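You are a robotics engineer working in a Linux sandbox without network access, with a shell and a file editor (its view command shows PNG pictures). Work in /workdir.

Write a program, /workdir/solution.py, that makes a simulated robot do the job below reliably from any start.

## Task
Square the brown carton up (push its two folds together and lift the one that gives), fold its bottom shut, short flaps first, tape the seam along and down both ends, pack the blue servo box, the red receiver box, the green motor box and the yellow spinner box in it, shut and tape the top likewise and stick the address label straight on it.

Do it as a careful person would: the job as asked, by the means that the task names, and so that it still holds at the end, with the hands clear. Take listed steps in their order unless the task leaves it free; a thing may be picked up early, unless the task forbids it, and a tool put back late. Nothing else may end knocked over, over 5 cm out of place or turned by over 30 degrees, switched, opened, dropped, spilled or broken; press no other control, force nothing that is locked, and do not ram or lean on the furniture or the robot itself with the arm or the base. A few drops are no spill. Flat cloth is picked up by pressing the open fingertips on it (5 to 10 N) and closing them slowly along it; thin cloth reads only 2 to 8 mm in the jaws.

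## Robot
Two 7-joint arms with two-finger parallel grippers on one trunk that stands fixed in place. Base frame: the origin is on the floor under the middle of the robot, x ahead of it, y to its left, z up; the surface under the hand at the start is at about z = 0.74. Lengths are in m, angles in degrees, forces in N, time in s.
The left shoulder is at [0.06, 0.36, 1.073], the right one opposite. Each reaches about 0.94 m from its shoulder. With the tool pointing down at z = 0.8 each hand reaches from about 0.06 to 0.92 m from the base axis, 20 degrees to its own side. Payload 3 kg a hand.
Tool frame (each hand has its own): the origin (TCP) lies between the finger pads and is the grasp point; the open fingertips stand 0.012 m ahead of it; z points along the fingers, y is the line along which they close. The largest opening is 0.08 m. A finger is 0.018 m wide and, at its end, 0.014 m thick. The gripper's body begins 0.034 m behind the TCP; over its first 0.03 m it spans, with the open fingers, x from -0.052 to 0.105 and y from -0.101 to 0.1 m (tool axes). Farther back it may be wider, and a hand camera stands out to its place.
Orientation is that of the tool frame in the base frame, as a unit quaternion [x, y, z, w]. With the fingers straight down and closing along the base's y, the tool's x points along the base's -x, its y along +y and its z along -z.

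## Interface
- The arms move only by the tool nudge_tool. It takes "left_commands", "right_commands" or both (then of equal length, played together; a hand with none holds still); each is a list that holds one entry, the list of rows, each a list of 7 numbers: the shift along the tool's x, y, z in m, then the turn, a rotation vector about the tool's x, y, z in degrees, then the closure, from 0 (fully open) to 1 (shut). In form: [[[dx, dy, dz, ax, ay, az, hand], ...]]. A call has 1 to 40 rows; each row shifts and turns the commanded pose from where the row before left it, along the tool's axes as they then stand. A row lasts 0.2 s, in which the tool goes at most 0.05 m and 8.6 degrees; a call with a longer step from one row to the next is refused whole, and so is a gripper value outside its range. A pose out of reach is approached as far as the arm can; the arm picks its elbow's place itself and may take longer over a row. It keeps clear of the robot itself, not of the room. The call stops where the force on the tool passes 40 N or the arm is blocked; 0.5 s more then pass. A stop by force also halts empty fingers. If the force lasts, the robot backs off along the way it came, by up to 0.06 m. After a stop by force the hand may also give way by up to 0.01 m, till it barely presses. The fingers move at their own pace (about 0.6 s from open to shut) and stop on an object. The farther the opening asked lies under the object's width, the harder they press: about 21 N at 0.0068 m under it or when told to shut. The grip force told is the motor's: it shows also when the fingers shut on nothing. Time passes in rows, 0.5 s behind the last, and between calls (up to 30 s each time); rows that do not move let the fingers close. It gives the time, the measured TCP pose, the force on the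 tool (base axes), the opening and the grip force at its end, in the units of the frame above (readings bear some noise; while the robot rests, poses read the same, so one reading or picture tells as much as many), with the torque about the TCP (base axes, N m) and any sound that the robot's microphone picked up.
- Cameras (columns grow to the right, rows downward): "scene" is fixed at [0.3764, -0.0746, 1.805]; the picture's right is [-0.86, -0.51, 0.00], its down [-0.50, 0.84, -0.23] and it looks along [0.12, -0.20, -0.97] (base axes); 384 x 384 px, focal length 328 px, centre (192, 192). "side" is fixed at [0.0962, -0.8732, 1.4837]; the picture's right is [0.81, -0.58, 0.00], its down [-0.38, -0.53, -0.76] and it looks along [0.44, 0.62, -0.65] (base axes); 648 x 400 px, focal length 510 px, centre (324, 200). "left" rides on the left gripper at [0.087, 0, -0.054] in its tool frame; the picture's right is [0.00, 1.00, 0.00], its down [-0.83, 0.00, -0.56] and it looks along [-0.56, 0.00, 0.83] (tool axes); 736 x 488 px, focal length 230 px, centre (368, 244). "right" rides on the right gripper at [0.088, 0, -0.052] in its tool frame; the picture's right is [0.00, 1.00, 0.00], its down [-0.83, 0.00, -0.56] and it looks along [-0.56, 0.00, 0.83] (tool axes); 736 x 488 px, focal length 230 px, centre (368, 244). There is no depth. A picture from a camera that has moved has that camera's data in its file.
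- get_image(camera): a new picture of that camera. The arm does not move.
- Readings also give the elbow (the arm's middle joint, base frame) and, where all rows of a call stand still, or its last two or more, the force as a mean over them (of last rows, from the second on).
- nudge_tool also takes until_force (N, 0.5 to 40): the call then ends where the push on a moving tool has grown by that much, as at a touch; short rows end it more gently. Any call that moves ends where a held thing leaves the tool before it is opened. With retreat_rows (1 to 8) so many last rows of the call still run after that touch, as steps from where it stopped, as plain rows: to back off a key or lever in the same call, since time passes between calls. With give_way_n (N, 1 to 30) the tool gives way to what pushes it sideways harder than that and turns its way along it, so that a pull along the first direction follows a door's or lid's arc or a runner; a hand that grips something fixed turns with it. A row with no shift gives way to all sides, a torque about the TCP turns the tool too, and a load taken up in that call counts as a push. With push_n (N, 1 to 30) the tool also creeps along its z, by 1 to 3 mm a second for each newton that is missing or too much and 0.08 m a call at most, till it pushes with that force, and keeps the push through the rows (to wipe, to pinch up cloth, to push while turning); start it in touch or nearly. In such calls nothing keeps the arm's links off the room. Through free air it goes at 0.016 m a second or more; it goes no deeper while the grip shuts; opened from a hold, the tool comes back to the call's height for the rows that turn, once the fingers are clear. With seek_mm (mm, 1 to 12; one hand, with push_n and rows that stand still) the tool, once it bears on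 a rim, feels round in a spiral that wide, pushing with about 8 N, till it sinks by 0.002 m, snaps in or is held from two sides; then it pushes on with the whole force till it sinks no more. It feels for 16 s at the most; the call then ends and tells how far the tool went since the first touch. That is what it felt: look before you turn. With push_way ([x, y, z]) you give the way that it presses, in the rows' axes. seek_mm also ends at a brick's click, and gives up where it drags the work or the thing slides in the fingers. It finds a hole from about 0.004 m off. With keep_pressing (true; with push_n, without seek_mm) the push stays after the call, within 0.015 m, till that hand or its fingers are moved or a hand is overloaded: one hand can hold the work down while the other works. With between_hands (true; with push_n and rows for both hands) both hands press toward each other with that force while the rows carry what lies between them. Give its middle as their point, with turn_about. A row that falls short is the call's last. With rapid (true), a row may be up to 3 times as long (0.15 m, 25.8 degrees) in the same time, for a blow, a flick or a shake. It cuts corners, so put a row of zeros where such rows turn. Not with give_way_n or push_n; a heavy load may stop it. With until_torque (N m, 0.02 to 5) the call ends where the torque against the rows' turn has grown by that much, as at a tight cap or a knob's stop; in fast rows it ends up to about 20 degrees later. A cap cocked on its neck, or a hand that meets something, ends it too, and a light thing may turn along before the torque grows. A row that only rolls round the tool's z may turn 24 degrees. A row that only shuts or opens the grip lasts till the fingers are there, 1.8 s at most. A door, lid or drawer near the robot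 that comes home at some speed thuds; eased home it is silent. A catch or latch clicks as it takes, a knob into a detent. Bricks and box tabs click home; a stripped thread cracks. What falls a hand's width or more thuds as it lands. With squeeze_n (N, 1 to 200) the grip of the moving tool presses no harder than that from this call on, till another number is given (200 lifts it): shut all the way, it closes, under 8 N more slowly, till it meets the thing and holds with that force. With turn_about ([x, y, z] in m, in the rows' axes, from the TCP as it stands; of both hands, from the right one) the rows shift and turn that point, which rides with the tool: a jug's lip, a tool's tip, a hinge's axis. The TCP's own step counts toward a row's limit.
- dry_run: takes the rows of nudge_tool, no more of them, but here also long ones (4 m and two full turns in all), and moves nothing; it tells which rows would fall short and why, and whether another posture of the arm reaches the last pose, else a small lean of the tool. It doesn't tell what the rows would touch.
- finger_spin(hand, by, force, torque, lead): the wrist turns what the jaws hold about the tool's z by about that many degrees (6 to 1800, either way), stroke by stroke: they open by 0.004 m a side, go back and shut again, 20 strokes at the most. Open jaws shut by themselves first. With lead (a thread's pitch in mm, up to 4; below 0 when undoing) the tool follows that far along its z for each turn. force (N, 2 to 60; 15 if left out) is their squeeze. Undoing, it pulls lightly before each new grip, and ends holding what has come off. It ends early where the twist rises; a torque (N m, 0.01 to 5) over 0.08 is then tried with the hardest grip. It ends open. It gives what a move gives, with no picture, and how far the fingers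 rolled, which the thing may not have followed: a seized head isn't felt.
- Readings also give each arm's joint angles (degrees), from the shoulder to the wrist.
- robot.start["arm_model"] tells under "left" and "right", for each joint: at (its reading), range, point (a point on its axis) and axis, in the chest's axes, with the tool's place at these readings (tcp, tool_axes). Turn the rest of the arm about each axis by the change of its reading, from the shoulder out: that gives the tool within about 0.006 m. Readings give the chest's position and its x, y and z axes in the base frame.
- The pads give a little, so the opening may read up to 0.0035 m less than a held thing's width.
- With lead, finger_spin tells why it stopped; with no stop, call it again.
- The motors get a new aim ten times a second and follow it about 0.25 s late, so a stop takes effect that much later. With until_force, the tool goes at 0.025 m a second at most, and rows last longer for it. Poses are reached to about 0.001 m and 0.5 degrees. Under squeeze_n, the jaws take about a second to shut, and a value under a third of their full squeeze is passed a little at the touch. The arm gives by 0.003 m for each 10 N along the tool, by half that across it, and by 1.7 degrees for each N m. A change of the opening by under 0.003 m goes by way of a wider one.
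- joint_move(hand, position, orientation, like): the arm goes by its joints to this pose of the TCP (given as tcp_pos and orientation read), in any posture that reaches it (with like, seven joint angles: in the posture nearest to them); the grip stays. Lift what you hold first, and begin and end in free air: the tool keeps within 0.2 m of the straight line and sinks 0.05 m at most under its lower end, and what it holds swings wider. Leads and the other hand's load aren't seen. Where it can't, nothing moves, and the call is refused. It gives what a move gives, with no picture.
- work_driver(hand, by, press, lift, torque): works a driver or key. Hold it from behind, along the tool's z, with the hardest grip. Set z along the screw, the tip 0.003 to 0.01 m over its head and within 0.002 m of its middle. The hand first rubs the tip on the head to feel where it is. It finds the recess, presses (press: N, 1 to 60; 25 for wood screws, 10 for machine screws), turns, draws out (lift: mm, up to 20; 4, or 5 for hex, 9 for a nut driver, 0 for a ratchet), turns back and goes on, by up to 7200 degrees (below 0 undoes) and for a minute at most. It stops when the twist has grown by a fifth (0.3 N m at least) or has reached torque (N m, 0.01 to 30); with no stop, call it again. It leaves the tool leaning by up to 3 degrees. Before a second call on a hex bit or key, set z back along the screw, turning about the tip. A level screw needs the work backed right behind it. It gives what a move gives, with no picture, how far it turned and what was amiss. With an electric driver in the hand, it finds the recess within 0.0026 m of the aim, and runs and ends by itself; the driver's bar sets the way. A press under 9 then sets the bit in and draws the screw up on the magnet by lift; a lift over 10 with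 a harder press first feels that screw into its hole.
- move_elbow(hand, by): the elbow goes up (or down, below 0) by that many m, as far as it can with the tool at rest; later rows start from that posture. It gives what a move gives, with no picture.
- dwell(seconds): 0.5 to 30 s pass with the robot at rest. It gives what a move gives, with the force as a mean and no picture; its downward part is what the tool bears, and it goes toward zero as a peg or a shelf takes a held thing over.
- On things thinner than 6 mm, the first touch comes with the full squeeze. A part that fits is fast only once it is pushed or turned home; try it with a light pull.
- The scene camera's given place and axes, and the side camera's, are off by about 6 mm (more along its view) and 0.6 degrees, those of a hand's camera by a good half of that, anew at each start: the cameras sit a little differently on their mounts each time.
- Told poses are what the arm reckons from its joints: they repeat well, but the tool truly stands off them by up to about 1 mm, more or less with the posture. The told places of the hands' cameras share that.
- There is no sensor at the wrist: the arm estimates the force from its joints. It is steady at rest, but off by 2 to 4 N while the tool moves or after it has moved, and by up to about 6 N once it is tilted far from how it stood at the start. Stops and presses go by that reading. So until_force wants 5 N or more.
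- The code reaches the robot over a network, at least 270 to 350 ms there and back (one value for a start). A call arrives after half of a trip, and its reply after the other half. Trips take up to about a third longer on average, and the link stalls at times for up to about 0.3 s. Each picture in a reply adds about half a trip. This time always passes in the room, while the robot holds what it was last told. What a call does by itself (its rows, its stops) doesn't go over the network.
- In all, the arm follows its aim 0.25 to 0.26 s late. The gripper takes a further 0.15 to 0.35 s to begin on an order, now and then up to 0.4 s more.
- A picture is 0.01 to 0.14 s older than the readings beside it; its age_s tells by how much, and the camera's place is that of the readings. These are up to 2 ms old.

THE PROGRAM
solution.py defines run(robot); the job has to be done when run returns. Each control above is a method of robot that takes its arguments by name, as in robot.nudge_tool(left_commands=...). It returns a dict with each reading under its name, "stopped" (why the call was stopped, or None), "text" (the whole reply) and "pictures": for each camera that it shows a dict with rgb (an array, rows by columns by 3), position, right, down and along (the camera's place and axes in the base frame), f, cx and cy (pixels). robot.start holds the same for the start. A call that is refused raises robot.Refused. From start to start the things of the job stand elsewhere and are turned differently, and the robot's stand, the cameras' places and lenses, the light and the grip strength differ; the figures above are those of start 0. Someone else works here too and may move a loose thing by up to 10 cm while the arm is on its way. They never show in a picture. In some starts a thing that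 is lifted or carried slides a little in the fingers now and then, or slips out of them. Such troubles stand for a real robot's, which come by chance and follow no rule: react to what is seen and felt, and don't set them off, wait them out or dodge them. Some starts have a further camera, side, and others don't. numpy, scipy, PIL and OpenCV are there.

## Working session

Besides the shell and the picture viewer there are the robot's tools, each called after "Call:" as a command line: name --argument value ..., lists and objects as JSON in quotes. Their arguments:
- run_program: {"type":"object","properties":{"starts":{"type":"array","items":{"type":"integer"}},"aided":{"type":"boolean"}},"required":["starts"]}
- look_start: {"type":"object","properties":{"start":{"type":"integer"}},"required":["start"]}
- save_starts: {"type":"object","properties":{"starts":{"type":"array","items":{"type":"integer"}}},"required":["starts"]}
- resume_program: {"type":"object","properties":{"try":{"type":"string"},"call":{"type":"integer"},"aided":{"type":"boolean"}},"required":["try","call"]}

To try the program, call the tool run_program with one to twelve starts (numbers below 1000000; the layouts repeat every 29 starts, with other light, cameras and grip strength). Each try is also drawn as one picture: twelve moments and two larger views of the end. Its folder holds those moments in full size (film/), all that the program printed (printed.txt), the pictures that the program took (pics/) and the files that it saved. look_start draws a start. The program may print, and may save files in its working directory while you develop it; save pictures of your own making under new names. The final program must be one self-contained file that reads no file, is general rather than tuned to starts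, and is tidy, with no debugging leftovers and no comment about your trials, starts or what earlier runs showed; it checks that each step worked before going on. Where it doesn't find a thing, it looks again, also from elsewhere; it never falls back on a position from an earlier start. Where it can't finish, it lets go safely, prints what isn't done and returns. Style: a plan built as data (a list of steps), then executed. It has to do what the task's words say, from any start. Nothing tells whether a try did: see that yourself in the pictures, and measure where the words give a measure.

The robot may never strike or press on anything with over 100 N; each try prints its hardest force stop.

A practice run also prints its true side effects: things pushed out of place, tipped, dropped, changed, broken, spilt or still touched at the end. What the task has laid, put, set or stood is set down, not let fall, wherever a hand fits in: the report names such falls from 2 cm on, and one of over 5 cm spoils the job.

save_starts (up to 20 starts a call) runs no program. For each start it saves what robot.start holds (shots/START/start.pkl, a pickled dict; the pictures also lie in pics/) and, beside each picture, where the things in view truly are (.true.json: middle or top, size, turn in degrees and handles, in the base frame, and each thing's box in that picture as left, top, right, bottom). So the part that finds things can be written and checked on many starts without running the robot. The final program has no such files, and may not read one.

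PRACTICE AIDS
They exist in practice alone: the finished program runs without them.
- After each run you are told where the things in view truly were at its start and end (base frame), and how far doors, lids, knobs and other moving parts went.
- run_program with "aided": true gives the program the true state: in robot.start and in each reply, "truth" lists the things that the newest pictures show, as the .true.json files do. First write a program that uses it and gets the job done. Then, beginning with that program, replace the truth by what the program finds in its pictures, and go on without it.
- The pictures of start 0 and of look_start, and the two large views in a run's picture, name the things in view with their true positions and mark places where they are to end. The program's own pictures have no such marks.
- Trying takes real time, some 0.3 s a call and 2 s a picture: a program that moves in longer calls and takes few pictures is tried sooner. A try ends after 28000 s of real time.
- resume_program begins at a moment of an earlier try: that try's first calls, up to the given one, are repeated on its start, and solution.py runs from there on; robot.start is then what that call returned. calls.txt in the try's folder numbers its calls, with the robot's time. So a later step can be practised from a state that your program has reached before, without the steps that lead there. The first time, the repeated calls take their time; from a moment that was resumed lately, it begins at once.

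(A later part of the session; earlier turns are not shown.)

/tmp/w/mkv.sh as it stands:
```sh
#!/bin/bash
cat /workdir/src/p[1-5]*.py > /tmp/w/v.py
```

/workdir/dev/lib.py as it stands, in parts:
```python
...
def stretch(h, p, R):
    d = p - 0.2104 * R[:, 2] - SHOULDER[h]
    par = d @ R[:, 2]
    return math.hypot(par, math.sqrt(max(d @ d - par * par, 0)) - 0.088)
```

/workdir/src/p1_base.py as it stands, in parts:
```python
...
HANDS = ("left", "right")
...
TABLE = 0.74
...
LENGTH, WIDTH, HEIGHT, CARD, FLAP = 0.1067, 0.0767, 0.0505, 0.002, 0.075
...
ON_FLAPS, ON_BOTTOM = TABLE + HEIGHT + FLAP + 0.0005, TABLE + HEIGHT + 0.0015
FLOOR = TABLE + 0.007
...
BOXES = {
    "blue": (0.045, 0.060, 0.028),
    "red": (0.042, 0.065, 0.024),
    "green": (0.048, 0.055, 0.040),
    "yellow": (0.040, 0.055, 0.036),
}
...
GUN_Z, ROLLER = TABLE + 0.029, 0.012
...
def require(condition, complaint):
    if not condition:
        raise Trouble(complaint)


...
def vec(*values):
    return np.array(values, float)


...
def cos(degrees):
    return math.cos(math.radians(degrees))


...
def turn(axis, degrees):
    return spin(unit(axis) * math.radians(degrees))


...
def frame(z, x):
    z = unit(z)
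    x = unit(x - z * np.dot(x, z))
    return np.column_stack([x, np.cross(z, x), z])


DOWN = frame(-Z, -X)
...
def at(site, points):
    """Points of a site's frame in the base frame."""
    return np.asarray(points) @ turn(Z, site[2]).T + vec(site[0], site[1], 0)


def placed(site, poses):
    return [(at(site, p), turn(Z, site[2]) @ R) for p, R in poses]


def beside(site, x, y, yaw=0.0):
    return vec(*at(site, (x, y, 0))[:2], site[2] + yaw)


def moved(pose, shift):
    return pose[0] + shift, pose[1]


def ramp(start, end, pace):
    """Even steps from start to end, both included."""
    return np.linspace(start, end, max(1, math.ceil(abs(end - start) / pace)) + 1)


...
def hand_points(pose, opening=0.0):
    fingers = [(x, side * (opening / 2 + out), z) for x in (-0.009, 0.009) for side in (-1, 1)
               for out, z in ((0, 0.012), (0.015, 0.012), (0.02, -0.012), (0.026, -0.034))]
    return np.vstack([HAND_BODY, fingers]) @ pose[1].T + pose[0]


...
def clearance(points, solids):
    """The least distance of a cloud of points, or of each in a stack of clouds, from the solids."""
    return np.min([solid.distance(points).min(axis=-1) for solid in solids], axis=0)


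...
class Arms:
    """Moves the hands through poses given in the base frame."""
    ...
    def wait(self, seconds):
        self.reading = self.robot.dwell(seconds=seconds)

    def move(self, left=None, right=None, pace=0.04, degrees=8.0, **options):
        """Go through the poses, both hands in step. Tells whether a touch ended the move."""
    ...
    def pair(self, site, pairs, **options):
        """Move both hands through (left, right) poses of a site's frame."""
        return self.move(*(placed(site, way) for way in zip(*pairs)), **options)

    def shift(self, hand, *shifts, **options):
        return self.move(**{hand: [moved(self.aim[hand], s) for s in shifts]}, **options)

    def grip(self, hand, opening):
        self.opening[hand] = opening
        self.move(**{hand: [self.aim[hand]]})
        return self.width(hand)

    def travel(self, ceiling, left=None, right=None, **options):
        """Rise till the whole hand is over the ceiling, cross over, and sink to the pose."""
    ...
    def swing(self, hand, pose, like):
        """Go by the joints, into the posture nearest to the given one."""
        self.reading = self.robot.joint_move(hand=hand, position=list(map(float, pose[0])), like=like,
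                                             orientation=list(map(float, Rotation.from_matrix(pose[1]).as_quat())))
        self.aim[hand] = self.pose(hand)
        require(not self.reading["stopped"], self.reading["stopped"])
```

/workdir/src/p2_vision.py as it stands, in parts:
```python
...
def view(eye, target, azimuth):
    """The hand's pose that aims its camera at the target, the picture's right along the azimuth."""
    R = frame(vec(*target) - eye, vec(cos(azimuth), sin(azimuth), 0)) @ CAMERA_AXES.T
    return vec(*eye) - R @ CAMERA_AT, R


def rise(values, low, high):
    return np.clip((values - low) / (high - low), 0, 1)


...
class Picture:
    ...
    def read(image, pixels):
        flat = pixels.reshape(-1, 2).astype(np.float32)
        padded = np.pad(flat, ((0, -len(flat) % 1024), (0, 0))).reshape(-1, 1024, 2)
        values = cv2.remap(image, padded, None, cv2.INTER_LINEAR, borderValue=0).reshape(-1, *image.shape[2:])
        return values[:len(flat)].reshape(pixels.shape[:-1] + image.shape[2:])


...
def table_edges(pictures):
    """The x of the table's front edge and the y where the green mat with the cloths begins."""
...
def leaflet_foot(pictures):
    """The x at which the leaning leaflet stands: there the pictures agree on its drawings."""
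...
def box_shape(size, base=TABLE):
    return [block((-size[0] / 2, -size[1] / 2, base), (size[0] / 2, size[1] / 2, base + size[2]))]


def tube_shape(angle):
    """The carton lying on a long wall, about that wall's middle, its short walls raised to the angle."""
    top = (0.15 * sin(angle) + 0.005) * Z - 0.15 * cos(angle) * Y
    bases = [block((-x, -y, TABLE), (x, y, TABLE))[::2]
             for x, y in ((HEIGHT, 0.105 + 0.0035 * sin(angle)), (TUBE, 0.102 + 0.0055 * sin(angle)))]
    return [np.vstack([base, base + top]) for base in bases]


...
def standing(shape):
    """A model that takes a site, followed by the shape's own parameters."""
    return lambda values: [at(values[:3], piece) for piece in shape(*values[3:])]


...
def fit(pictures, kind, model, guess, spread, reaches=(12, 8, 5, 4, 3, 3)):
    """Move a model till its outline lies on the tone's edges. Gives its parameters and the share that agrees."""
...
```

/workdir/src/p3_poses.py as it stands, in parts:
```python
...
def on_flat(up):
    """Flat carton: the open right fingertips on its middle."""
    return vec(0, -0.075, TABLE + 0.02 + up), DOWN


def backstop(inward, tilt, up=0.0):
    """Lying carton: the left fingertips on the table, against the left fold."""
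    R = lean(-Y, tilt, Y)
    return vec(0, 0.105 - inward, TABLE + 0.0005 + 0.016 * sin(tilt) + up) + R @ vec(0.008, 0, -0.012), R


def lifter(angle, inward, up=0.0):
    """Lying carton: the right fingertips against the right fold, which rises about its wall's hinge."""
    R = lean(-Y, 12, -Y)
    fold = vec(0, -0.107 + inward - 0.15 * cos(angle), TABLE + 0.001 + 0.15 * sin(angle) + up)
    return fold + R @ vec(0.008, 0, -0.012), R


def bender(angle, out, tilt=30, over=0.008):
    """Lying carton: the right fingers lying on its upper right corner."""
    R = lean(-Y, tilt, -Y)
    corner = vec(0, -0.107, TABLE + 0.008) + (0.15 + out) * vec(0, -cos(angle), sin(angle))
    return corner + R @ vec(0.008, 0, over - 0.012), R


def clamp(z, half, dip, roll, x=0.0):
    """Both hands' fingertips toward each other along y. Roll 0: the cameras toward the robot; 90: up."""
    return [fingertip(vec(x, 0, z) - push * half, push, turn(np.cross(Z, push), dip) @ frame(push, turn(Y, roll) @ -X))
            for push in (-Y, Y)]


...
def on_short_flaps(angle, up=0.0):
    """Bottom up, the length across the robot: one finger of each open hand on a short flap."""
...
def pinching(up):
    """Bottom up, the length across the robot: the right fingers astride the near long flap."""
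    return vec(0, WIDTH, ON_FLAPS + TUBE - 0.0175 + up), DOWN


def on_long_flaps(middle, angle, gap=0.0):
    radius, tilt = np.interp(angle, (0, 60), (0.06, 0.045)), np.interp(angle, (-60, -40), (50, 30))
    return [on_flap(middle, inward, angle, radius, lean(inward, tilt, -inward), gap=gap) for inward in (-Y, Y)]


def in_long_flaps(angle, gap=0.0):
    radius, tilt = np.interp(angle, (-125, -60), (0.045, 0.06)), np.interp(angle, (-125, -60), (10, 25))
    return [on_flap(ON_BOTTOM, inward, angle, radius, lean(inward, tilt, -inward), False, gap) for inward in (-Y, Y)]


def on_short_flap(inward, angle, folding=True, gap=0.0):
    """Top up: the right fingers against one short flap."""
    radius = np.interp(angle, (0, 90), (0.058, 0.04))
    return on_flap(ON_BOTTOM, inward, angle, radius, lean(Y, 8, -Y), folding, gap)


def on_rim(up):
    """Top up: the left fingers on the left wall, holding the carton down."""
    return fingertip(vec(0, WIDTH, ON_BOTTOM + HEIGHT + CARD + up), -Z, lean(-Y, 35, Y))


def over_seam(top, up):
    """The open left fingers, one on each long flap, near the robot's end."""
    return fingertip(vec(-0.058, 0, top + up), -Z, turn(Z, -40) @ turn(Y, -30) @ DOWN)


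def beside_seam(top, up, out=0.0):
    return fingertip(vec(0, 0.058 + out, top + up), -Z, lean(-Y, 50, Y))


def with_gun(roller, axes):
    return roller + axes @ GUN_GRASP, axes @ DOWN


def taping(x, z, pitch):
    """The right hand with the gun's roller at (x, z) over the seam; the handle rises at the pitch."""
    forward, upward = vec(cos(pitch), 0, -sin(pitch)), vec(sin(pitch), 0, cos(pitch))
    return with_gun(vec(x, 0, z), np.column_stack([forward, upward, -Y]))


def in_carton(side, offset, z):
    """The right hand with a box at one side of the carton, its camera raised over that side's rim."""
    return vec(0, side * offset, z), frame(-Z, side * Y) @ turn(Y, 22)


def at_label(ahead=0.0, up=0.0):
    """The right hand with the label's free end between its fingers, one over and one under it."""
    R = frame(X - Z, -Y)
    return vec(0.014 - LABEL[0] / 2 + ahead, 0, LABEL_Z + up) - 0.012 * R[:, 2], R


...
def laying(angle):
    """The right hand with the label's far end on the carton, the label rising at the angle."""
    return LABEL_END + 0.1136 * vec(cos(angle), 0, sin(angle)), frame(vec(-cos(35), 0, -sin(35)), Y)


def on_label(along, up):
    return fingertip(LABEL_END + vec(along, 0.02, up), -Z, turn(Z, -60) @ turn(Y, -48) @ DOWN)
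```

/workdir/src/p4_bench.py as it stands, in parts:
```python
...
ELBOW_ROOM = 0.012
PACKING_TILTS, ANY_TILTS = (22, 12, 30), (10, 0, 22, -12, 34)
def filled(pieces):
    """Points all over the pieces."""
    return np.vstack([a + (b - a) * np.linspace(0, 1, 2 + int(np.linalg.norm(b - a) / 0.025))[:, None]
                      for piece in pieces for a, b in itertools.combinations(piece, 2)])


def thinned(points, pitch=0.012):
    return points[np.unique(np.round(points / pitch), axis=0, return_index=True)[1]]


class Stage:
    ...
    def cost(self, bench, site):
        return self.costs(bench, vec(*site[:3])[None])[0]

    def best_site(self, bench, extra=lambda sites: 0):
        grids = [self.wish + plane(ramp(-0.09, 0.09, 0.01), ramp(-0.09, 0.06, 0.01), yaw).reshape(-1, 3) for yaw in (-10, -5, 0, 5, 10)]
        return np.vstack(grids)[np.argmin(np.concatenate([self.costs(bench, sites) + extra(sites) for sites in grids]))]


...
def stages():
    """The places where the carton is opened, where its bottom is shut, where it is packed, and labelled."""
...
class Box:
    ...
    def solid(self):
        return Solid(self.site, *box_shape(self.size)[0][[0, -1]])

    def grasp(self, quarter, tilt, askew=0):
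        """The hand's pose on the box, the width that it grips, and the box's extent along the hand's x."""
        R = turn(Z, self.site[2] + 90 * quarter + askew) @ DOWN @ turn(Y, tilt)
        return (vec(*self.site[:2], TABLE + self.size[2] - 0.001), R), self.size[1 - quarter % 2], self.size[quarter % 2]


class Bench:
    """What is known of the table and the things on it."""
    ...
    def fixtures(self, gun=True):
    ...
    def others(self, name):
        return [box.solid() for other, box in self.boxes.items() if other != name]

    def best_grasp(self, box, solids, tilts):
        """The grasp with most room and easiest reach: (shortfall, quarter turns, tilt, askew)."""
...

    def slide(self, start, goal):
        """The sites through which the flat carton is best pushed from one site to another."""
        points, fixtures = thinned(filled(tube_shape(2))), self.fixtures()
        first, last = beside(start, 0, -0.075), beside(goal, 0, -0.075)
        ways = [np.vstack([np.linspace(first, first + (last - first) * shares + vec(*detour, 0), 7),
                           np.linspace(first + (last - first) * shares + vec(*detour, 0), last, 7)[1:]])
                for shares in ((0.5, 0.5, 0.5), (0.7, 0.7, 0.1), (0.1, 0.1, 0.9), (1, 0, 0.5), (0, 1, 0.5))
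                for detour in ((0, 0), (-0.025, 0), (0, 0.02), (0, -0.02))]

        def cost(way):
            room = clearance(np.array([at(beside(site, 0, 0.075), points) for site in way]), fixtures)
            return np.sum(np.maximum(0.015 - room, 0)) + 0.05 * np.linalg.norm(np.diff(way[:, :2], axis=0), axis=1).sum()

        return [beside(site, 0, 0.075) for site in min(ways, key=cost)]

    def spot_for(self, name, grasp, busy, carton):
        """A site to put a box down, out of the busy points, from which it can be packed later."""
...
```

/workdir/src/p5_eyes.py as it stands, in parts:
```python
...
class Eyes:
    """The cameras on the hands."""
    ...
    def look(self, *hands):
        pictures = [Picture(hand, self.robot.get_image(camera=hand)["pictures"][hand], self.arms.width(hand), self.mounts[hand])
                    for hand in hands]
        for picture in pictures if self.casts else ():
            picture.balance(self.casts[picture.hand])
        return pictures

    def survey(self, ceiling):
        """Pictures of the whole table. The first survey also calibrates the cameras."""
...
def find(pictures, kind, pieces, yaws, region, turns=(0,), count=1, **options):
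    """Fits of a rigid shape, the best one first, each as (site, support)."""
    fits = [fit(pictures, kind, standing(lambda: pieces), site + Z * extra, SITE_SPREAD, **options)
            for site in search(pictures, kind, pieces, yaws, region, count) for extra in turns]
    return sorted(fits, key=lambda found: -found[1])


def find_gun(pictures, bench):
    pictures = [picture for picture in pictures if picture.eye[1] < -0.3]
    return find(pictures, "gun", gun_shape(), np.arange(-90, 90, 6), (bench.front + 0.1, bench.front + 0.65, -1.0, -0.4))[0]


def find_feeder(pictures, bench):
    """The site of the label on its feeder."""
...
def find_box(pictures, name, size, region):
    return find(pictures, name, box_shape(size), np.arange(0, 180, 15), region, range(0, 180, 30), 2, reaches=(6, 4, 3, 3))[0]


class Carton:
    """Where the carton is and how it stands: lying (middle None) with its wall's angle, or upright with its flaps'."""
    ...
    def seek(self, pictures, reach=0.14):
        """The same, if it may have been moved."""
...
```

```bash
cd /workdir/src; python3 - <<'E'
def sub(f,a,b):
    s=open(f).read(); assert a in s,(f,a); open(f,'w').write(s.replace(a,b))
sub('p2_vision.py','''def rise(values''','''def facing(x, y, z, target_z):
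    """The view from (x, y, z) onto the vertical through the origin, the camera on the hand's far side from it."""
    return view((x, y, z), (0, 0, target_z), math.degrees(math.atan2(-y, -x)) + 90)


def rise(values''')
sub('p4_bench.py','''    def slide(self, start, goal):
        """The sites through which the flat carton is best pushed from one site to another."""''','''    def slide(self, start, goal):
        """The sites through which the flat carton is best drawn from one site to another."""''')
E
cat > p6_job.py <<'E'


# ---------------------------------------------------------------- the job

PARK = {"left": (vec(0.35, 0.35, 1.1), DOWN), "right": (vec(0.45, -0.62, 1.1), DOWN)}

# Opening the flat carton: the raised wall's angle and how far each hand pushes its fold in.
POP = [(0, 0.002), (6, 0.002), (6, 0.008), (12, 0.006), (18, 0.005), (24, 0.004), (30, 0.003)] + [(a, 0.002) for a in range(36, 73, 4)]

# The tape gun's roller, as (x beyond the carton's end, z over its top, pitch), and the pace of each stretch.
UP_FAR_END = [([(0.03, 0.06, 100), (0.021, 0, 108), (0.019, -0.055, 110)], 0.015), ([(0.005, -0.055, 112)], 0.003),
              ([(0.005, -0.003, 112)], 0.006), ([(0.005, 0.004, 112), (0.005, 0.008, 110), (0, 0.009, 100)], 0.003),
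              ([(-0.068, 0.009, 85)], 0.006)]
DOWN_NEAR_END = [([(-0.067, 0.009, 80), (-0.028, 0.008, 70), (0.002, 0.008, 60)], 0.008),
                 ([(0.017, 0.008, 55), (0.017, -0.004, 20), (0.009, -0.006, 20)], 0.004), ([(0.009, -0.055, 20)], 0.006),
                 ([(0.018, -0.057, 25), (0.02, -0.057, 55)], 0.004), ([(0.064, -0.057, 55)], 0.006), ([(0.074, 0.05, 62)], 0.02)]


class Job:
    def __init__(self, robot):
        self.arms = Arms(robot)
        self.eyes = Eyes(robot, self.arms)
        self.stages, self.sites = stages(), {}
        self.bench = self.carton = None
        self.stacks, self.packed = {1: FLOOR, -1: FLOOR}, []

    # ---- getting about, and looking

    def ceiling(self):
        """The height at which a hand passes over everything."""
        return max(TABLE + 0.115, self.carton.corners()[:, 2].max() + 0.03) if self.carton else TABLE + 0.16

    def reach(self, site, left=None, right=None, opening=0.0):
        """Take the hands over everything to poses of a site's frame. A hand without a pose gets out of the way."""
        goals = {hand: placed(site, [pose])[0] if pose else PARK[hand] for hand, pose in zip(HANDS, (left, right))}
        self.arms.opening.update({hand: opening for hand, pose in zip(HANDS, (left, right)) if pose})
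        self.arms.travel(self.ceiling(), **goals)

    def closer_look(self, site):
        hand, pictures = "left" if site[1] > -0.25 else "right", []
        for y in (-0.09, 0.09):
            self.reach((*site[:2], 0), **{hand: facing(-0.13, y, max(self.ceiling() + 0.1, 1.0), TABLE)}, opening=0.08)
            pictures += self.eyes.look(hand)
        return pictures

    def locate(self, name, finder, pictures):
        site, support = finder(pictures)
        if support < 0.5:
            site, support = finder(pictures + self.closer_look(site))
        require(support > 0.4, f"the {name} isn't found")
        return site

    def take_stock(self):
        """Find everything that is still on the table."""
        pictures = self.eyes.survey(self.ceiling())
        bench = self.bench = self.bench or Bench(*table_edges(pictures), leaflet_foot(pictures))
        region = (bench.front, bench.front + 0.52, bench.mat - 0.8, bench.mat - 0.015)
        if self.carton is None:
            site = self.locate("carton", lambda seen: find(seen, "card", tube_shape(2), np.arange(-90, 90, 6), region)[0], pictures)
            self.carton = Carton(site, None, [2])
        bench.gun = self.locate("tape gun", lambda seen: find_gun(seen, bench), pictures)
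        if bench.feeder is None:
            bench.feeder = self.locate("label", lambda seen: find_feeder(seen, bench), pictures)
        for name, size in BOXES.items():
            if name not in self.packed:
                bench.boxes[name] = Box(self.locate(f"{name} box", lambda seen: find_box(seen, name, size, region), pictures), size)

    def see_carton(self):
        """Look at the carton from two sides and take its site and angles from the pictures."""
        corners, pictures = self.carton.corners(), []
        middle, top = (corners.min(axis=0) + corners.max(axis=0)) / 2, corners[:, 2].max()
        for x, y, above in ((-0.08, 0.2, 0.17), (0.05, 0.22, 0.26)):
            height, target = max(top, TABLE + 0.1) + above, max(top - 0.04, TABLE)
            self.reach((*middle[:2], 0), facing(x, y, height, target), facing(-x, -y, height, target), opening=0.08)
            pictures += self.eyes.look(*HANDS)
            carton, support = self.carton.seek(pictures)
            if support > 0.5:
                break
        require(support > 0.35, "the carton isn't found")
        self.carton = carton
        return carton

    def confirm_carton(self, *hands):
        """A last look from close by."""
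        self.eyes.look(*hands)

    # ---- the boxes

    def pick(self, name, tilts):
        """Take a box up. Tells how it is held: (quarter turns, tilt)."""
        arms, box = self.arms, self.bench.boxes[name]
        solids = self.bench.fixtures() + self.bench.others(name) + [self.carton.solid()]
        _, quarter, tilt, askew = self.bench.best_grasp(box, solids, tilts)
        pose, width, _ = box.grasp(quarter, tilt, askew)
        self.reach((0, 0, 0), right=moved(pose, Z * 0.075), opening=min(width + 0.022, 0.08))
        site, support = fit(self.eyes.look("right"), name, standing(lambda: box_shape(box.size)), box.site, (0.006, 0.006, 6))
        require(support > 0.35, f"the {name} box isn't where it was")
        box.site = site
        pose = box.grasp(quarter, tilt, askew)[0]
        arms.move(right=[moved(pose, Z * 0.03)])
        arms.move(right=[pose], until_force=12)
        require(arms.pose("right")[0][2] < pose[0][2] + 0.006, f"the hand met something at the {name} box")
        require(abs(arms.grip("right", 0) - width + 0.0015) < 0.005, f"the {name} box isn't gripped")
        arms.shift("right", Z * 0.04, pace=0.02)
        return quarter, tilt

    def set_down(self, pose, width):
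        """Lower the box in the right hand from over the pose till it stands, and let it go."""
        self.arms.move(right=[moved(pose, Z * 0.025)], pace=0.025)
        self.arms.move(right=[pose], until_force=10, pace=0.005)
        self.arms.grip("right", min(width + 0.01, 0.08))
        self.arms.shift("right", Z * 0.06, pace=0.015)

    def choose_sites(self):
        """Where to work. Gives the points that the work takes up."""
        self.sites = {name: stage.best_site(self.bench) for name, stage in self.stages.items() if name != "label"}
        lying, site = self.stages["lying"], self.carton.site
        if lying.cost(self.bench, site) < lying.cost(self.bench, self.sites["lying"]) + 0.03:
            self.sites["lying"] = site
        swept = [at(between_site, filled(tube_shape(2))) for between_site in self.bench.slide(site, self.sites["lying"])]
        return thinned(np.vstack([at(site, self.stages[name].points) for name, site in self.sites.items()] + swept))

    def make_room(self):
        """Put aside the boxes that are in the way of the work, or couldn't be got at beside the open carton."""
        bench, busy = self.bench, self.choose_sites()
        carton = [Carton(self.sites["top up"], ON_BOTTOM, (-45, -20, -75, -75)).solid()]
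        waiting = [name for name, box in bench.boxes.items() if clearance(busy, [box.solid()]) < ELBOW_ROOM
                   or bench.best_grasp(box, bench.fixtures() + bench.others(name) + carton, PACKING_TILTS)[0] > 0.004]
        while waiting:
            name = min(waiting, key=lambda n: bench.best_grasp(bench.boxes[n], bench.fixtures() + bench.others(n), ANY_TILTS)[0])
            waiting.remove(name)
            quarter, tilt = self.pick(name, ANY_TILTS)
            box = bench.spot_for(name, (quarter, tilt, 0), busy, carton)
            pose, width, _ = box.grasp(quarter, tilt)
            self.arms.travel(self.ceiling() + 0.02, right=moved(pose, Z * 0.04))
            self.set_down(pose, width)
            bench.boxes[name] = box

    def pack(self, name, side):
        arms, box = self.arms, self.bench.boxes[name]
        quarter, _ = self.pick(name, PACKING_TILTS)
        _, width, extent = box.grasp(quarter, 0)
        offset, level = max(0.032, extent / 2 + 0.004), self.stacks[side] + box.size[2]
        arms.travel(self.ceiling() + 0.02, right=placed(self.carton.site, [in_carton(side, offset, 1.0)])[0])
        self.confirm_carton("right")
        arms.move(right=placed(self.carton.site, [in_carton(side, offset, 0.92)]))
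        self.set_down(placed(self.carton.site, [in_carton(side, offset, level)])[0], width)
        self.stacks[side] = level
        self.packed.append(name)
        del self.bench.boxes[name]
        arms.move(right=placed(self.carton.site, [in_carton(side, offset, 1.0)]))
        self.confirm_carton("right")

    # ---- the carton

    def slide_carton(self):
        """Draw the flat carton under two fingertips to the place where it is opened."""
        arms, goal = self.arms, self.sites["lying"]
        start = self.see_carton().site
        if np.linalg.norm((goal - start) * (1, 1, 0.002)) < 0.012:
            return
        self.reach(start, right=on_flat(0.07), opening=0.08)
        self.confirm_carton("right")
        arms.move(right=placed(start, [on_flat(0.015)]))
        arms.move(right=placed(start, [on_flat(-0.004)]), pace=0.004)
        arms.move(right=[placed(site, [on_flat(-0.004)])[0] for site in self.bench.slide(start, goal)], pace=0.012, degrees=3)
        arms.shift("right", Z * 0.03, pace=0.01)
        self.carton.site = goal
        require(np.linalg.norm((goal - self.see_carton().site) * (1, 1, 0.002)) < 0.02, "the flat carton didn't follow the fingers")

    def square_up(self):
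        """Push the folds together, lift the right one, and bend the carton on so that it springs back square."""
        arms, site, angle = self.arms, self.carton.site, self.carton.angles[0]
        stations = [(backstop(inward, np.interp(a, (30, 60), (8, 28))), lifter(a, inward)) for a, inward in POP if a >= min(angle - 6, 72)]
        outside = [moved(pose, Y * 0.014 * side) for pose, side in zip(stations[0], (1, -1))]
        self.reach(site, *(moved(pose, Z * 0.1) for pose in outside))
        self.confirm_carton(*HANDS)
        arms.pair(site, [[moved(pose, Z * up) for pose in outside] for up in (0.01, 0)], pace=0.02)
        arms.pair(site, stations[:3], pace=0.003)
        if stations[3:]:
            arms.pair(site, stations[3:], pace=0.006, degrees=3)
        arms.move(right=placed(site, [bender(77, 0, 12, 0.003), bender(77, 0), bender(79, -0.003)]), pace=0.003, degrees=3)
        arms.move(left=placed(site, [moved(stations[-1][0], shift) for shift in (vec(0, 0.03, 0.04), vec(0, 0.1, 0.2))]), pace=0.02)
        arms.move(right=placed(site, [bender(a, -0.003) for a in ramp(82, 135, 3)]))
        arms.wait(2)
        back = [bender(a, np.interp(a, (70, 100, 120), (0.006, 0.003, -0.001))) for a in ramp(132, 70, 3)]
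        arms.move(right=placed(site, back + [moved(back[-1], vec(0, -0.05, 0.05))]))
        self.carton.angles[0] = 88
        require(abs(self.see_carton().angles[0] - 90) < 8, "the carton isn't square")

    def stand_up(self):
        """Take the carton between both hands and tip it onto its top flaps."""
        arms, (x, y, _) = self.arms, self.sites["bottom up"]
        site, goal = beside(self.carton.site, 0, -0.108 * cos(self.carton.angles[0])), vec(x, y, 0)
        z, half = TABLE + 0.108, LENGTH - 0.0017
        self.reach(site, *clamp(z + 0.12, LENGTH + 0.03, 35, 0))
        self.confirm_carton(*HANDS)
        arms.pair(site, [clamp(z, LENGTH + 0.03, 35, 0), clamp(z, LENGTH + 0.007, 35, 0)], pace=0.025)
        arms.pair(site, [clamp(z, half, 35, 0)], pace=0.004)
        arms.pair(site, [clamp(z + 0.03, half, 35, 0), clamp(z + 0.1, half, 10, 0)], pace=0.01, degrees=3)
        self.carry([(between_site, clamp(z + 0.1, half, 10, roll, roll / 6000))
                    for between_site, roll in zip(np.linspace(site, goal, 19), np.linspace(0, 90, 19))])
        arms.pair(goal, [clamp(ON_FLAPS + 0.02, half, 15, 90, 0.015)], pace=0.012)
        arms.pair(goal, [clamp(ON_FLAPS, out, 15, 90, 0.015) for out in (half, LENGTH + 0.007, LENGTH + 0.04)], pace=0.004)
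        self.carton = Carton((x, y, 90), ON_FLAPS, (0, 0, 0, 0))
        self.see_carton()

    def carry(self, stations, **options):
        """Move both hands through (site, pair of poses in its frame)."""
        self.arms.move(*zip(*(placed(site, pair) for site, pair in stations)), **options)

    def fold_bottom_short_flaps(self):
        arms, site = self.arms, self.carton.site
        self.reach(site, *on_short_flaps(-25, 0.08), opening=0.08)
        self.confirm_carton(*HANDS)
        arms.pair(site, [on_short_flaps(a) for a in [*ramp(-25, 90, 10), *ramp(95, 155, 5)]])
        arms.wait(4)
        arms.pair(site, [on_short_flaps(a) for a in ramp(150, 60, 5)] + [on_short_flaps(60, 0.1)])
        self.carton.angles[:2] = 85
        require(min(self.see_carton().angles[:2]) > 60, "the short flaps didn't stay down")

    def turn_lengthwise(self):
        """Pinch a long flap and turn the carton, so that its seam will point away from the robot."""
        arms, site, goal = self.arms, self.carton.site, self.sites["bottom up"]
        self.reach(site, right=pinching(0.07), opening=0.04)
        self.confirm_carton("right")
        arms.move(right=placed(site, [pinching(0)]), pace=0.02)
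        require(arms.grip("right", 0) > 0.0008, "the long flap isn't gripped")
        way = [placed(between_site, [pinching(0.004)])[0] for between_site in np.linspace(site, goal, 19)]
        arms.move(right=way + placed(goal, [pinching(0)]), pace=0.015)
        arms.grip("right", 0.032)
        arms.shift("right", Z * 0.06)
        self.carton.site = goal
        require(abs(self.see_carton().site[2] - goal[2]) < 12, "the carton didn't turn")

    def fold_long_flaps(self):
        arms, site, middle = self.arms, self.carton.site, self.carton.middle
        first = min(*self.carton.angles[2:], 0) - 18
        outside = [moved(pose, Y * 0.012 * side) for pose, side in zip(on_long_flaps(middle, first), (1, -1))]
        self.reach(site, *(moved(pose, Z * 0.08) for pose in outside))
        self.confirm_carton(*HANDS)
        arms.pair(site, [outside] + [on_long_flaps(middle, a) for a in ramp(first, 95, 5)], pace=0.03)
        arms.wait(6)
        arms.pair(site, [on_long_flaps(middle, a) for a in ramp(90, 40, 5)] + [[moved(pose, Z * 0.06) for pose in on_long_flaps(middle, 30)]])
        self.carton.angles[2:] = 60
        require(min(self.see_carton().angles[2:]) > 30, "the long flaps didn't stay down")

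    def shift_carton(self, stage, extra=lambda sites: 0):
        """If the carton stands badly for the next work, take it between both hands to a better site."""
        arms, stage, site = self.arms, self.stages[stage], self.carton.site
        goal = stage.best_site(self.bench, extra)
        if stage.cost(self.bench, site) + extra(site[None]) < stage.cost(self.bench, goal) + extra(goal[None]) + 0.035:
            return
        z, half = self.carton.middle + 0.015, WIDTH - 0.0012
        self.reach(site, *clamp(z + 0.15, WIDTH + 0.05, 40, 90))
        self.confirm_carton(*HANDS)
        arms.pair(site, [clamp(z + 0.02, WIDTH + 0.03, 28, 90), clamp(z, WIDTH + 0.008, 28, 90)], pace=0.025)
        arms.pair(site, [clamp(z, half, 28, 90), clamp(z + 0.004, half, 28, 90)], pace=0.003)
        self.carry([(between_site, clamp(z + 0.004, half, 28, 90)) for between_site in np.linspace(site, goal, 6)], pace=0.008, degrees=2)
        arms.pair(goal, [clamp(z, half, 28, 90), clamp(z, WIDTH + 0.008, 28, 90)], pace=0.003)
        arms.pair(goal, [clamp(z + 0.02, WIDTH + 0.04, 28, 90), clamp(z + 0.15, WIDTH + 0.05, 45, 90)], pace=0.025)
        self.carton.site = goal
        self.see_carton()

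    def turn_over(self):
        arms, site, goal = self.arms, self.carton.site, self.sites["top up"]
        z, end, half = ON_FLAPS - 0.015, ON_BOTTOM + 0.0155, WIDTH - 0.0012
        self.reach(site, *clamp(z + 0.2, WIDTH + 0.08, 70, 0))
        arms.pair(site, [clamp(z + 0.2, WIDTH + 0.08, 40, -45), clamp(z + 0.15, WIDTH + 0.04, 35, -90)])
        self.confirm_carton(*HANDS)
        arms.pair(site, [clamp(z, WIDTH + 0.022, 35, -90), clamp(z, WIDTH + 0.007, 35, -90)], pace=0.025)
        arms.pair(site, [clamp(z, half, 35, -90)], pace=0.004)
        arms.pair(site, [clamp(z + 0.03, half, 35, -90), clamp(z + 0.11, half, 10, -90)], pace=0.01, degrees=3)
        self.carry([(between_site, clamp(z + 0.11, half, 10, roll))
                    for between_site, roll in zip(np.linspace(site, goal, 29), np.linspace(-90, 90, 29))])
        arms.pair(goal, [clamp(end + 0.08, half, 28, 90), clamp(end + 0.01, half, 28, 90)], pace=0.01, degrees=3)
        arms.pair(goal, [clamp(end, half, 28, 90), clamp(end, WIDTH + 0.007, 28, 90)], pace=0.004)
        arms.pair(goal, [clamp(end + 0.02, WIDTH + 0.04, 28, 90), clamp(end + 0.2, WIDTH + 0.06, 50, 90)], pace=0.02)
        self.carton = Carton(goal, ON_BOTTOM, (0, 0, 0, 0))
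        self.see_carton()

    def spread_long_flaps(self):
        """Bend the long flaps outward, to make way for the hand."""
        arms, site = self.arms, self.carton.site
        first = max(self.carton.angles[2:]) + 8
        self.reach(site, *(moved(pose, Z * 0.06) for pose in in_long_flaps(first, 0.004)))
        self.confirm_carton(*HANDS)
        arms.pair(site, [in_long_flaps(first, 0.004)] + [in_long_flaps(a) for a in ramp(first, -125, 5)], pace=0.02)
        arms.wait(2)
        arms.pair(site, [in_long_flaps(a) for a in ramp(-115, -55, 10)] + [[moved(pose, Z * 0.08) for pose in in_long_flaps(-55)]])
        self.carton.angles[2:] = -60
        require(max(self.see_carton().angles[2:]) < -40, "the long flaps didn't stay spread")

    def bend_short_flaps(self, folding, ends, hold):
        """Top up: the left hand holds the carton down while the right one bends each short flap to its angle."""
        arms, site = self.arms, self.carton.site
        self.reach(site, left=on_rim(0.09), opening=0 if folding else 0.08)
        self.confirm_carton("left")
        arms.move(left=placed(site, [on_rim(0.008)]), pace=0.02)
        arms.move(left=placed(site, [on_rim(-0.007)]), pace=0.004)
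        arms.opening["right"] = 0
        for inward, angle, end in zip((X, -X), self.carton.angles, ends):
            first = angle - 10 if folding else angle + 6
            start = on_short_flap(inward, first, folding, 0.005)
            arms.travel(self.ceiling(), right=placed(site, [moved(start, Z * 0.04)])[0])
            arms.move(right=placed(site, [start] + [on_short_flap(inward, a, folding) for a in ramp(first, end, 5)]), pace=0.02)
            arms.wait(hold)
            back = [on_short_flap(inward, a, folding) for a in ramp(end, 85 if folding else -15, 7)]
            arms.move(right=placed(site, back + [moved(back[-1], Z * 0.06)]))
        arms.move(left=placed(site, [on_rim(0.04)]), pace=0.02)

    def spread_short_flaps(self):
        self.bend_short_flaps(False, (-75, -25), 0.5)
        self.carton.angles[:2] = -35, -10
        require(max(self.see_carton().angles[:2]) < 3, "the short flaps didn't stay spread")

    def fold_top_short_flaps(self):
        self.see_carton()
        self.bend_short_flaps(True, (155, 155), 4)
        self.carton.angles[:2] = 88
        require(min(self.see_carton().angles[:2]) > 60, "the short flaps didn't stay down")

    # ---- tape and label

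    def take_gun(self):
        """Tells the hand's pose at which the gun was taken."""
        arms, bench = self.arms, self.bench
        self.reach(bench.gun, right=with_gun(Z * (GUN_Z + 0.16), np.eye(3)), opening=0.056)
        site, support = fit(self.eyes.look("right"), "gun", standing(gun_shape), bench.gun, (0.006, 0.006, 3))
        require(support > 0.4, "the tape gun isn't where it was")
        bench.gun = site
        rest = placed(site, [with_gun(Z * GUN_Z, np.eye(3))])[0]
        arms.move(right=[moved(rest, Z * 0.03)])
        arms.move(right=[rest], until_force=12)
        require(arms.pose("right")[0][2] < rest[0][2] + 0.004, "the hand met something at the tape gun")
        require(abs(arms.grip("right", 0) - 0.021) < 0.006, "the tape gun isn't gripped")
        arms.shift("right", Z * 0.03, pace=0.006)
        arms.shift("right", Z * 0.22, pace=0.03)
        return rest

    def return_gun(self, rest):
        arms = self.arms
        arms.move(right=[(vec(0.42, -0.55, 1.15), arms.aim["right"][1]), moved(rest, Z * 0.25), moved(rest, Z * 0.02)], pace=0.03)
        arms.move(right=[rest], pace=0.005, until_force=10)
        arms.grip("right", 0.056)
        arms.shift("right", Z * 0.15, pace=0.015)

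    def roll_tape(self, stretches, end):
        site, top = self.carton.site, self.carton.middle + HEIGHT + CARD
        for stations, pace in stretches:
            way = [taping(end * (LENGTH + x), top + z, pitch) for x, z, pitch in stations]
            self.arms.move(right=placed(site, way), pace=pace, degrees=3.5)

    def tape(self, stage, opening):
        """The left hand holds the flaps shut; the gun runs up the far end, along the seam and down the near end."""
        self.shift_carton(stage)
        arms, site, top = self.arms, self.carton.site, self.carton.middle + HEIGHT + CARD
        rest = self.take_gun()
        arms.opening["left"] = opening
        arms.travel(self.ceiling(), left=placed(site, [over_seam(top, 0.09)])[0])
        self.confirm_carton(*HANDS)
        arms.move(left=placed(site, [over_seam(top, 0.01), over_seam(top, -0.005)]), pace=0.008)
        arms.move(right=placed(site, [moved(taping(LENGTH + 0.04, top + 0.12, 100), -Y * aside) for aside in (0.15, 0)]), pace=0.03, degrees=5)
        self.roll_tape(UP_FAR_END, 1)
        arms.move(left=placed(site, [over_seam(top, 0.045), moved(over_seam(top, 0.065), Y * 0.08)]), pace=0.02)
        arms.opening["left"] = 0
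        arms.move(left=placed(site, [beside_seam(top, 0.05, 0.03)] + [beside_seam(top, up) for up in (0.01, 0.003, -0.004)]), pace=0.02)
        self.roll_tape(DOWN_NEAR_END, -1)
        arms.move(left=placed(site, [beside_seam(top, 0.03, 0.02), beside_seam(top, 0.15, 0.15)]), pace=0.02)
        self.return_gun(rest)
        self.carton.angles[:] = 90
        self.see_carton()

    def stick_label(self):
        arms, bench = self.arms, self.bench
        hand = np.vstack([hand_points(pose, 0.03) for pose in placed(bench.feeder, [at_label(ahead, 0.008) for ahead in (0, -0.025)])])
        self.shift_carton("label", lambda sites: np.array([
            12 * max(0.008 - clearance(hand, [Carton(site, ON_BOTTOM, (90,) * 4).solid()]), 0) for site in sites]))
        self.reach(bench.feeder, right=at_label(-0.03, 0.09), opening=0.032)
        site, support = fit(self.eyes.look("right"), "paper", standing(label_shape), bench.feeder, (0.004, 0.004, 2), (6, 4, 3, 3))
        require(support > 0.4, "the label isn't where it was")
        arms.move(right=placed(site, [at_label(-0.025, 0.006)]), pace=0.02)
        arms.move(right=placed(site, [at_label(0, 0.006), at_label(0, 0.002)]), pace=0.005)
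        arms.grip("right", 0)
        arms.move(right=placed(site, [at_label(-0.003, 0.02)]), pace=0.004)
        arms.move(right=placed(site, [at_label(-0.01, 0.1)]), pace=0.008)
        site = self.carton.site
        arms.move(right=[(vec(*site[:2], 1.08), arms.aim["right"][1])], pace=0.02)
        arms.swing("right", placed(site, [moved(laying(47), Z * 0.14)])[0], [0, 40, 0, 90, 0, 110, 90])
        self.confirm_carton("right")
        arms.move(right=placed(site, [moved(laying(47), Z * 0.04)]), pace=0.015)
        arms.move(right=placed(site, [laying(a) for a in ramp(47, 12, 6)]), pace=0.005)
        arms.opening["left"] = 0
        arms.travel(self.ceiling(), left=placed(site, [moved(on_label(0.015, 0.05), Y * 0.1)])[0])
        arms.move(left=placed(site, [on_label(0.015, 0.03)]), pace=0.02)
        arms.move(left=placed(site, [on_label(0.015, -0.003)]), pace=0.005)
        arms.grip("right", 0.012)
        p, R = laying(12)
        arms.move(right=placed(site, [(p + vec(0.028, 0, 0.008), turn(Y, -10) @ R)]), pace=0.002, degrees=3)
        arms.move(right=placed(site, [(p + vec(0.035, 0, 0.06), turn(Y, -10) @ R)]), pace=0.008)
        arms.shift("right", vec(0, -0.2, 0.15))
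        presses = [on_label(along, up) for along in (0.05, 0.08, 0.1) for up in (0.025, -0.003, 0.025)]
        arms.move(left=placed(site, [on_label(0.015, 0.025)] + presses), pace=0.006)
        self.see_carton()

    def clear_hands(self):
        self.reach((0, 0, 0))

    def recover(self):
        """Let go, and look at everything anew."""
        for hand in HANDS:
            self.arms.grip(hand, min(self.arms.width(hand) + 0.02, 0.08))
        self.arms.move(*([moved(self.arms.aim[hand], -0.04 * self.arms.aim[hand][1][:, 2])] for hand in HANDS), pace=0.01)
        self.take_stock()
        self.see_carton()


PLAN = [
    ("find the things", Job.take_stock),
    ("make room", Job.make_room),
    ("bring the flat carton into reach", Job.slide_carton),
    ("square the carton up", Job.square_up),
    ("stand it bottom up", Job.stand_up),
    ("fold the bottom's short flaps", Job.fold_bottom_short_flaps),
    ("turn it lengthwise", Job.turn_lengthwise),
    ("fold the bottom's long flaps", Job.fold_long_flaps),
    ("tape the bottom", Job.tape, "bottom up", 0.044),
    ("turn the carton over", Job.turn_over),
    ("spread the top's long flaps", Job.spread_long_flaps),
    ("spread the top's short flaps", Job.spread_short_flaps),
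    ("pack the blue servo box", Job.pack, "blue", 1),
    ("pack the red receiver box", Job.pack, "red", -1),
    ("pack the green motor box", Job.pack, "green", 1),
    ("pack the yellow spinner box", Job.pack, "yellow", -1),
    ("fold the top's short flaps", Job.fold_top_short_flaps),
    ("fold the top's long flaps", Job.fold_long_flaps),
    ("tape the top", Job.tape, "top up", 0.08),
    ("stick the label on", Job.stick_label),
    ("clear the hands", Job.clear_hands),
]
E
cd /tmp/w; sed -i 's/p\[1-5\]/p[1-6]/' mkv.sh; ./mkv.sh; python3 -c "import v"; df -h /workdir | tail -1; du -sh /workdir/runs; ls /workdir/runs/048_start0/pics; tail -3 /workdir/runs/046*/calls.txt; head -3 /workdir/runs/046*/calls.txt
```

```text
/dev/vda        252G  2.0G   80G   3% /
357M	/workdir/runs
000_left.json
000_left.png
000_right.json
000_right.png
000_scene.json
000_scene.png
000_side.json
000_side.png
002_left.json
002_left.png
003_right.json
003_right.png
006_left.json
006_left.png
007_right.json
007_right.png
009_left.json
009_left.png
010_right.json
010_right.png
013_left.json
013_left.png
014_right.json
014_right.png
142 449.6 s nudge_tool
143 455.6 s nudge_tool
144 455.9 s get_image
1 3.4 s nudge_tool
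2 5.8 s nudge_tool
3 7.6 s nudge_tool
```

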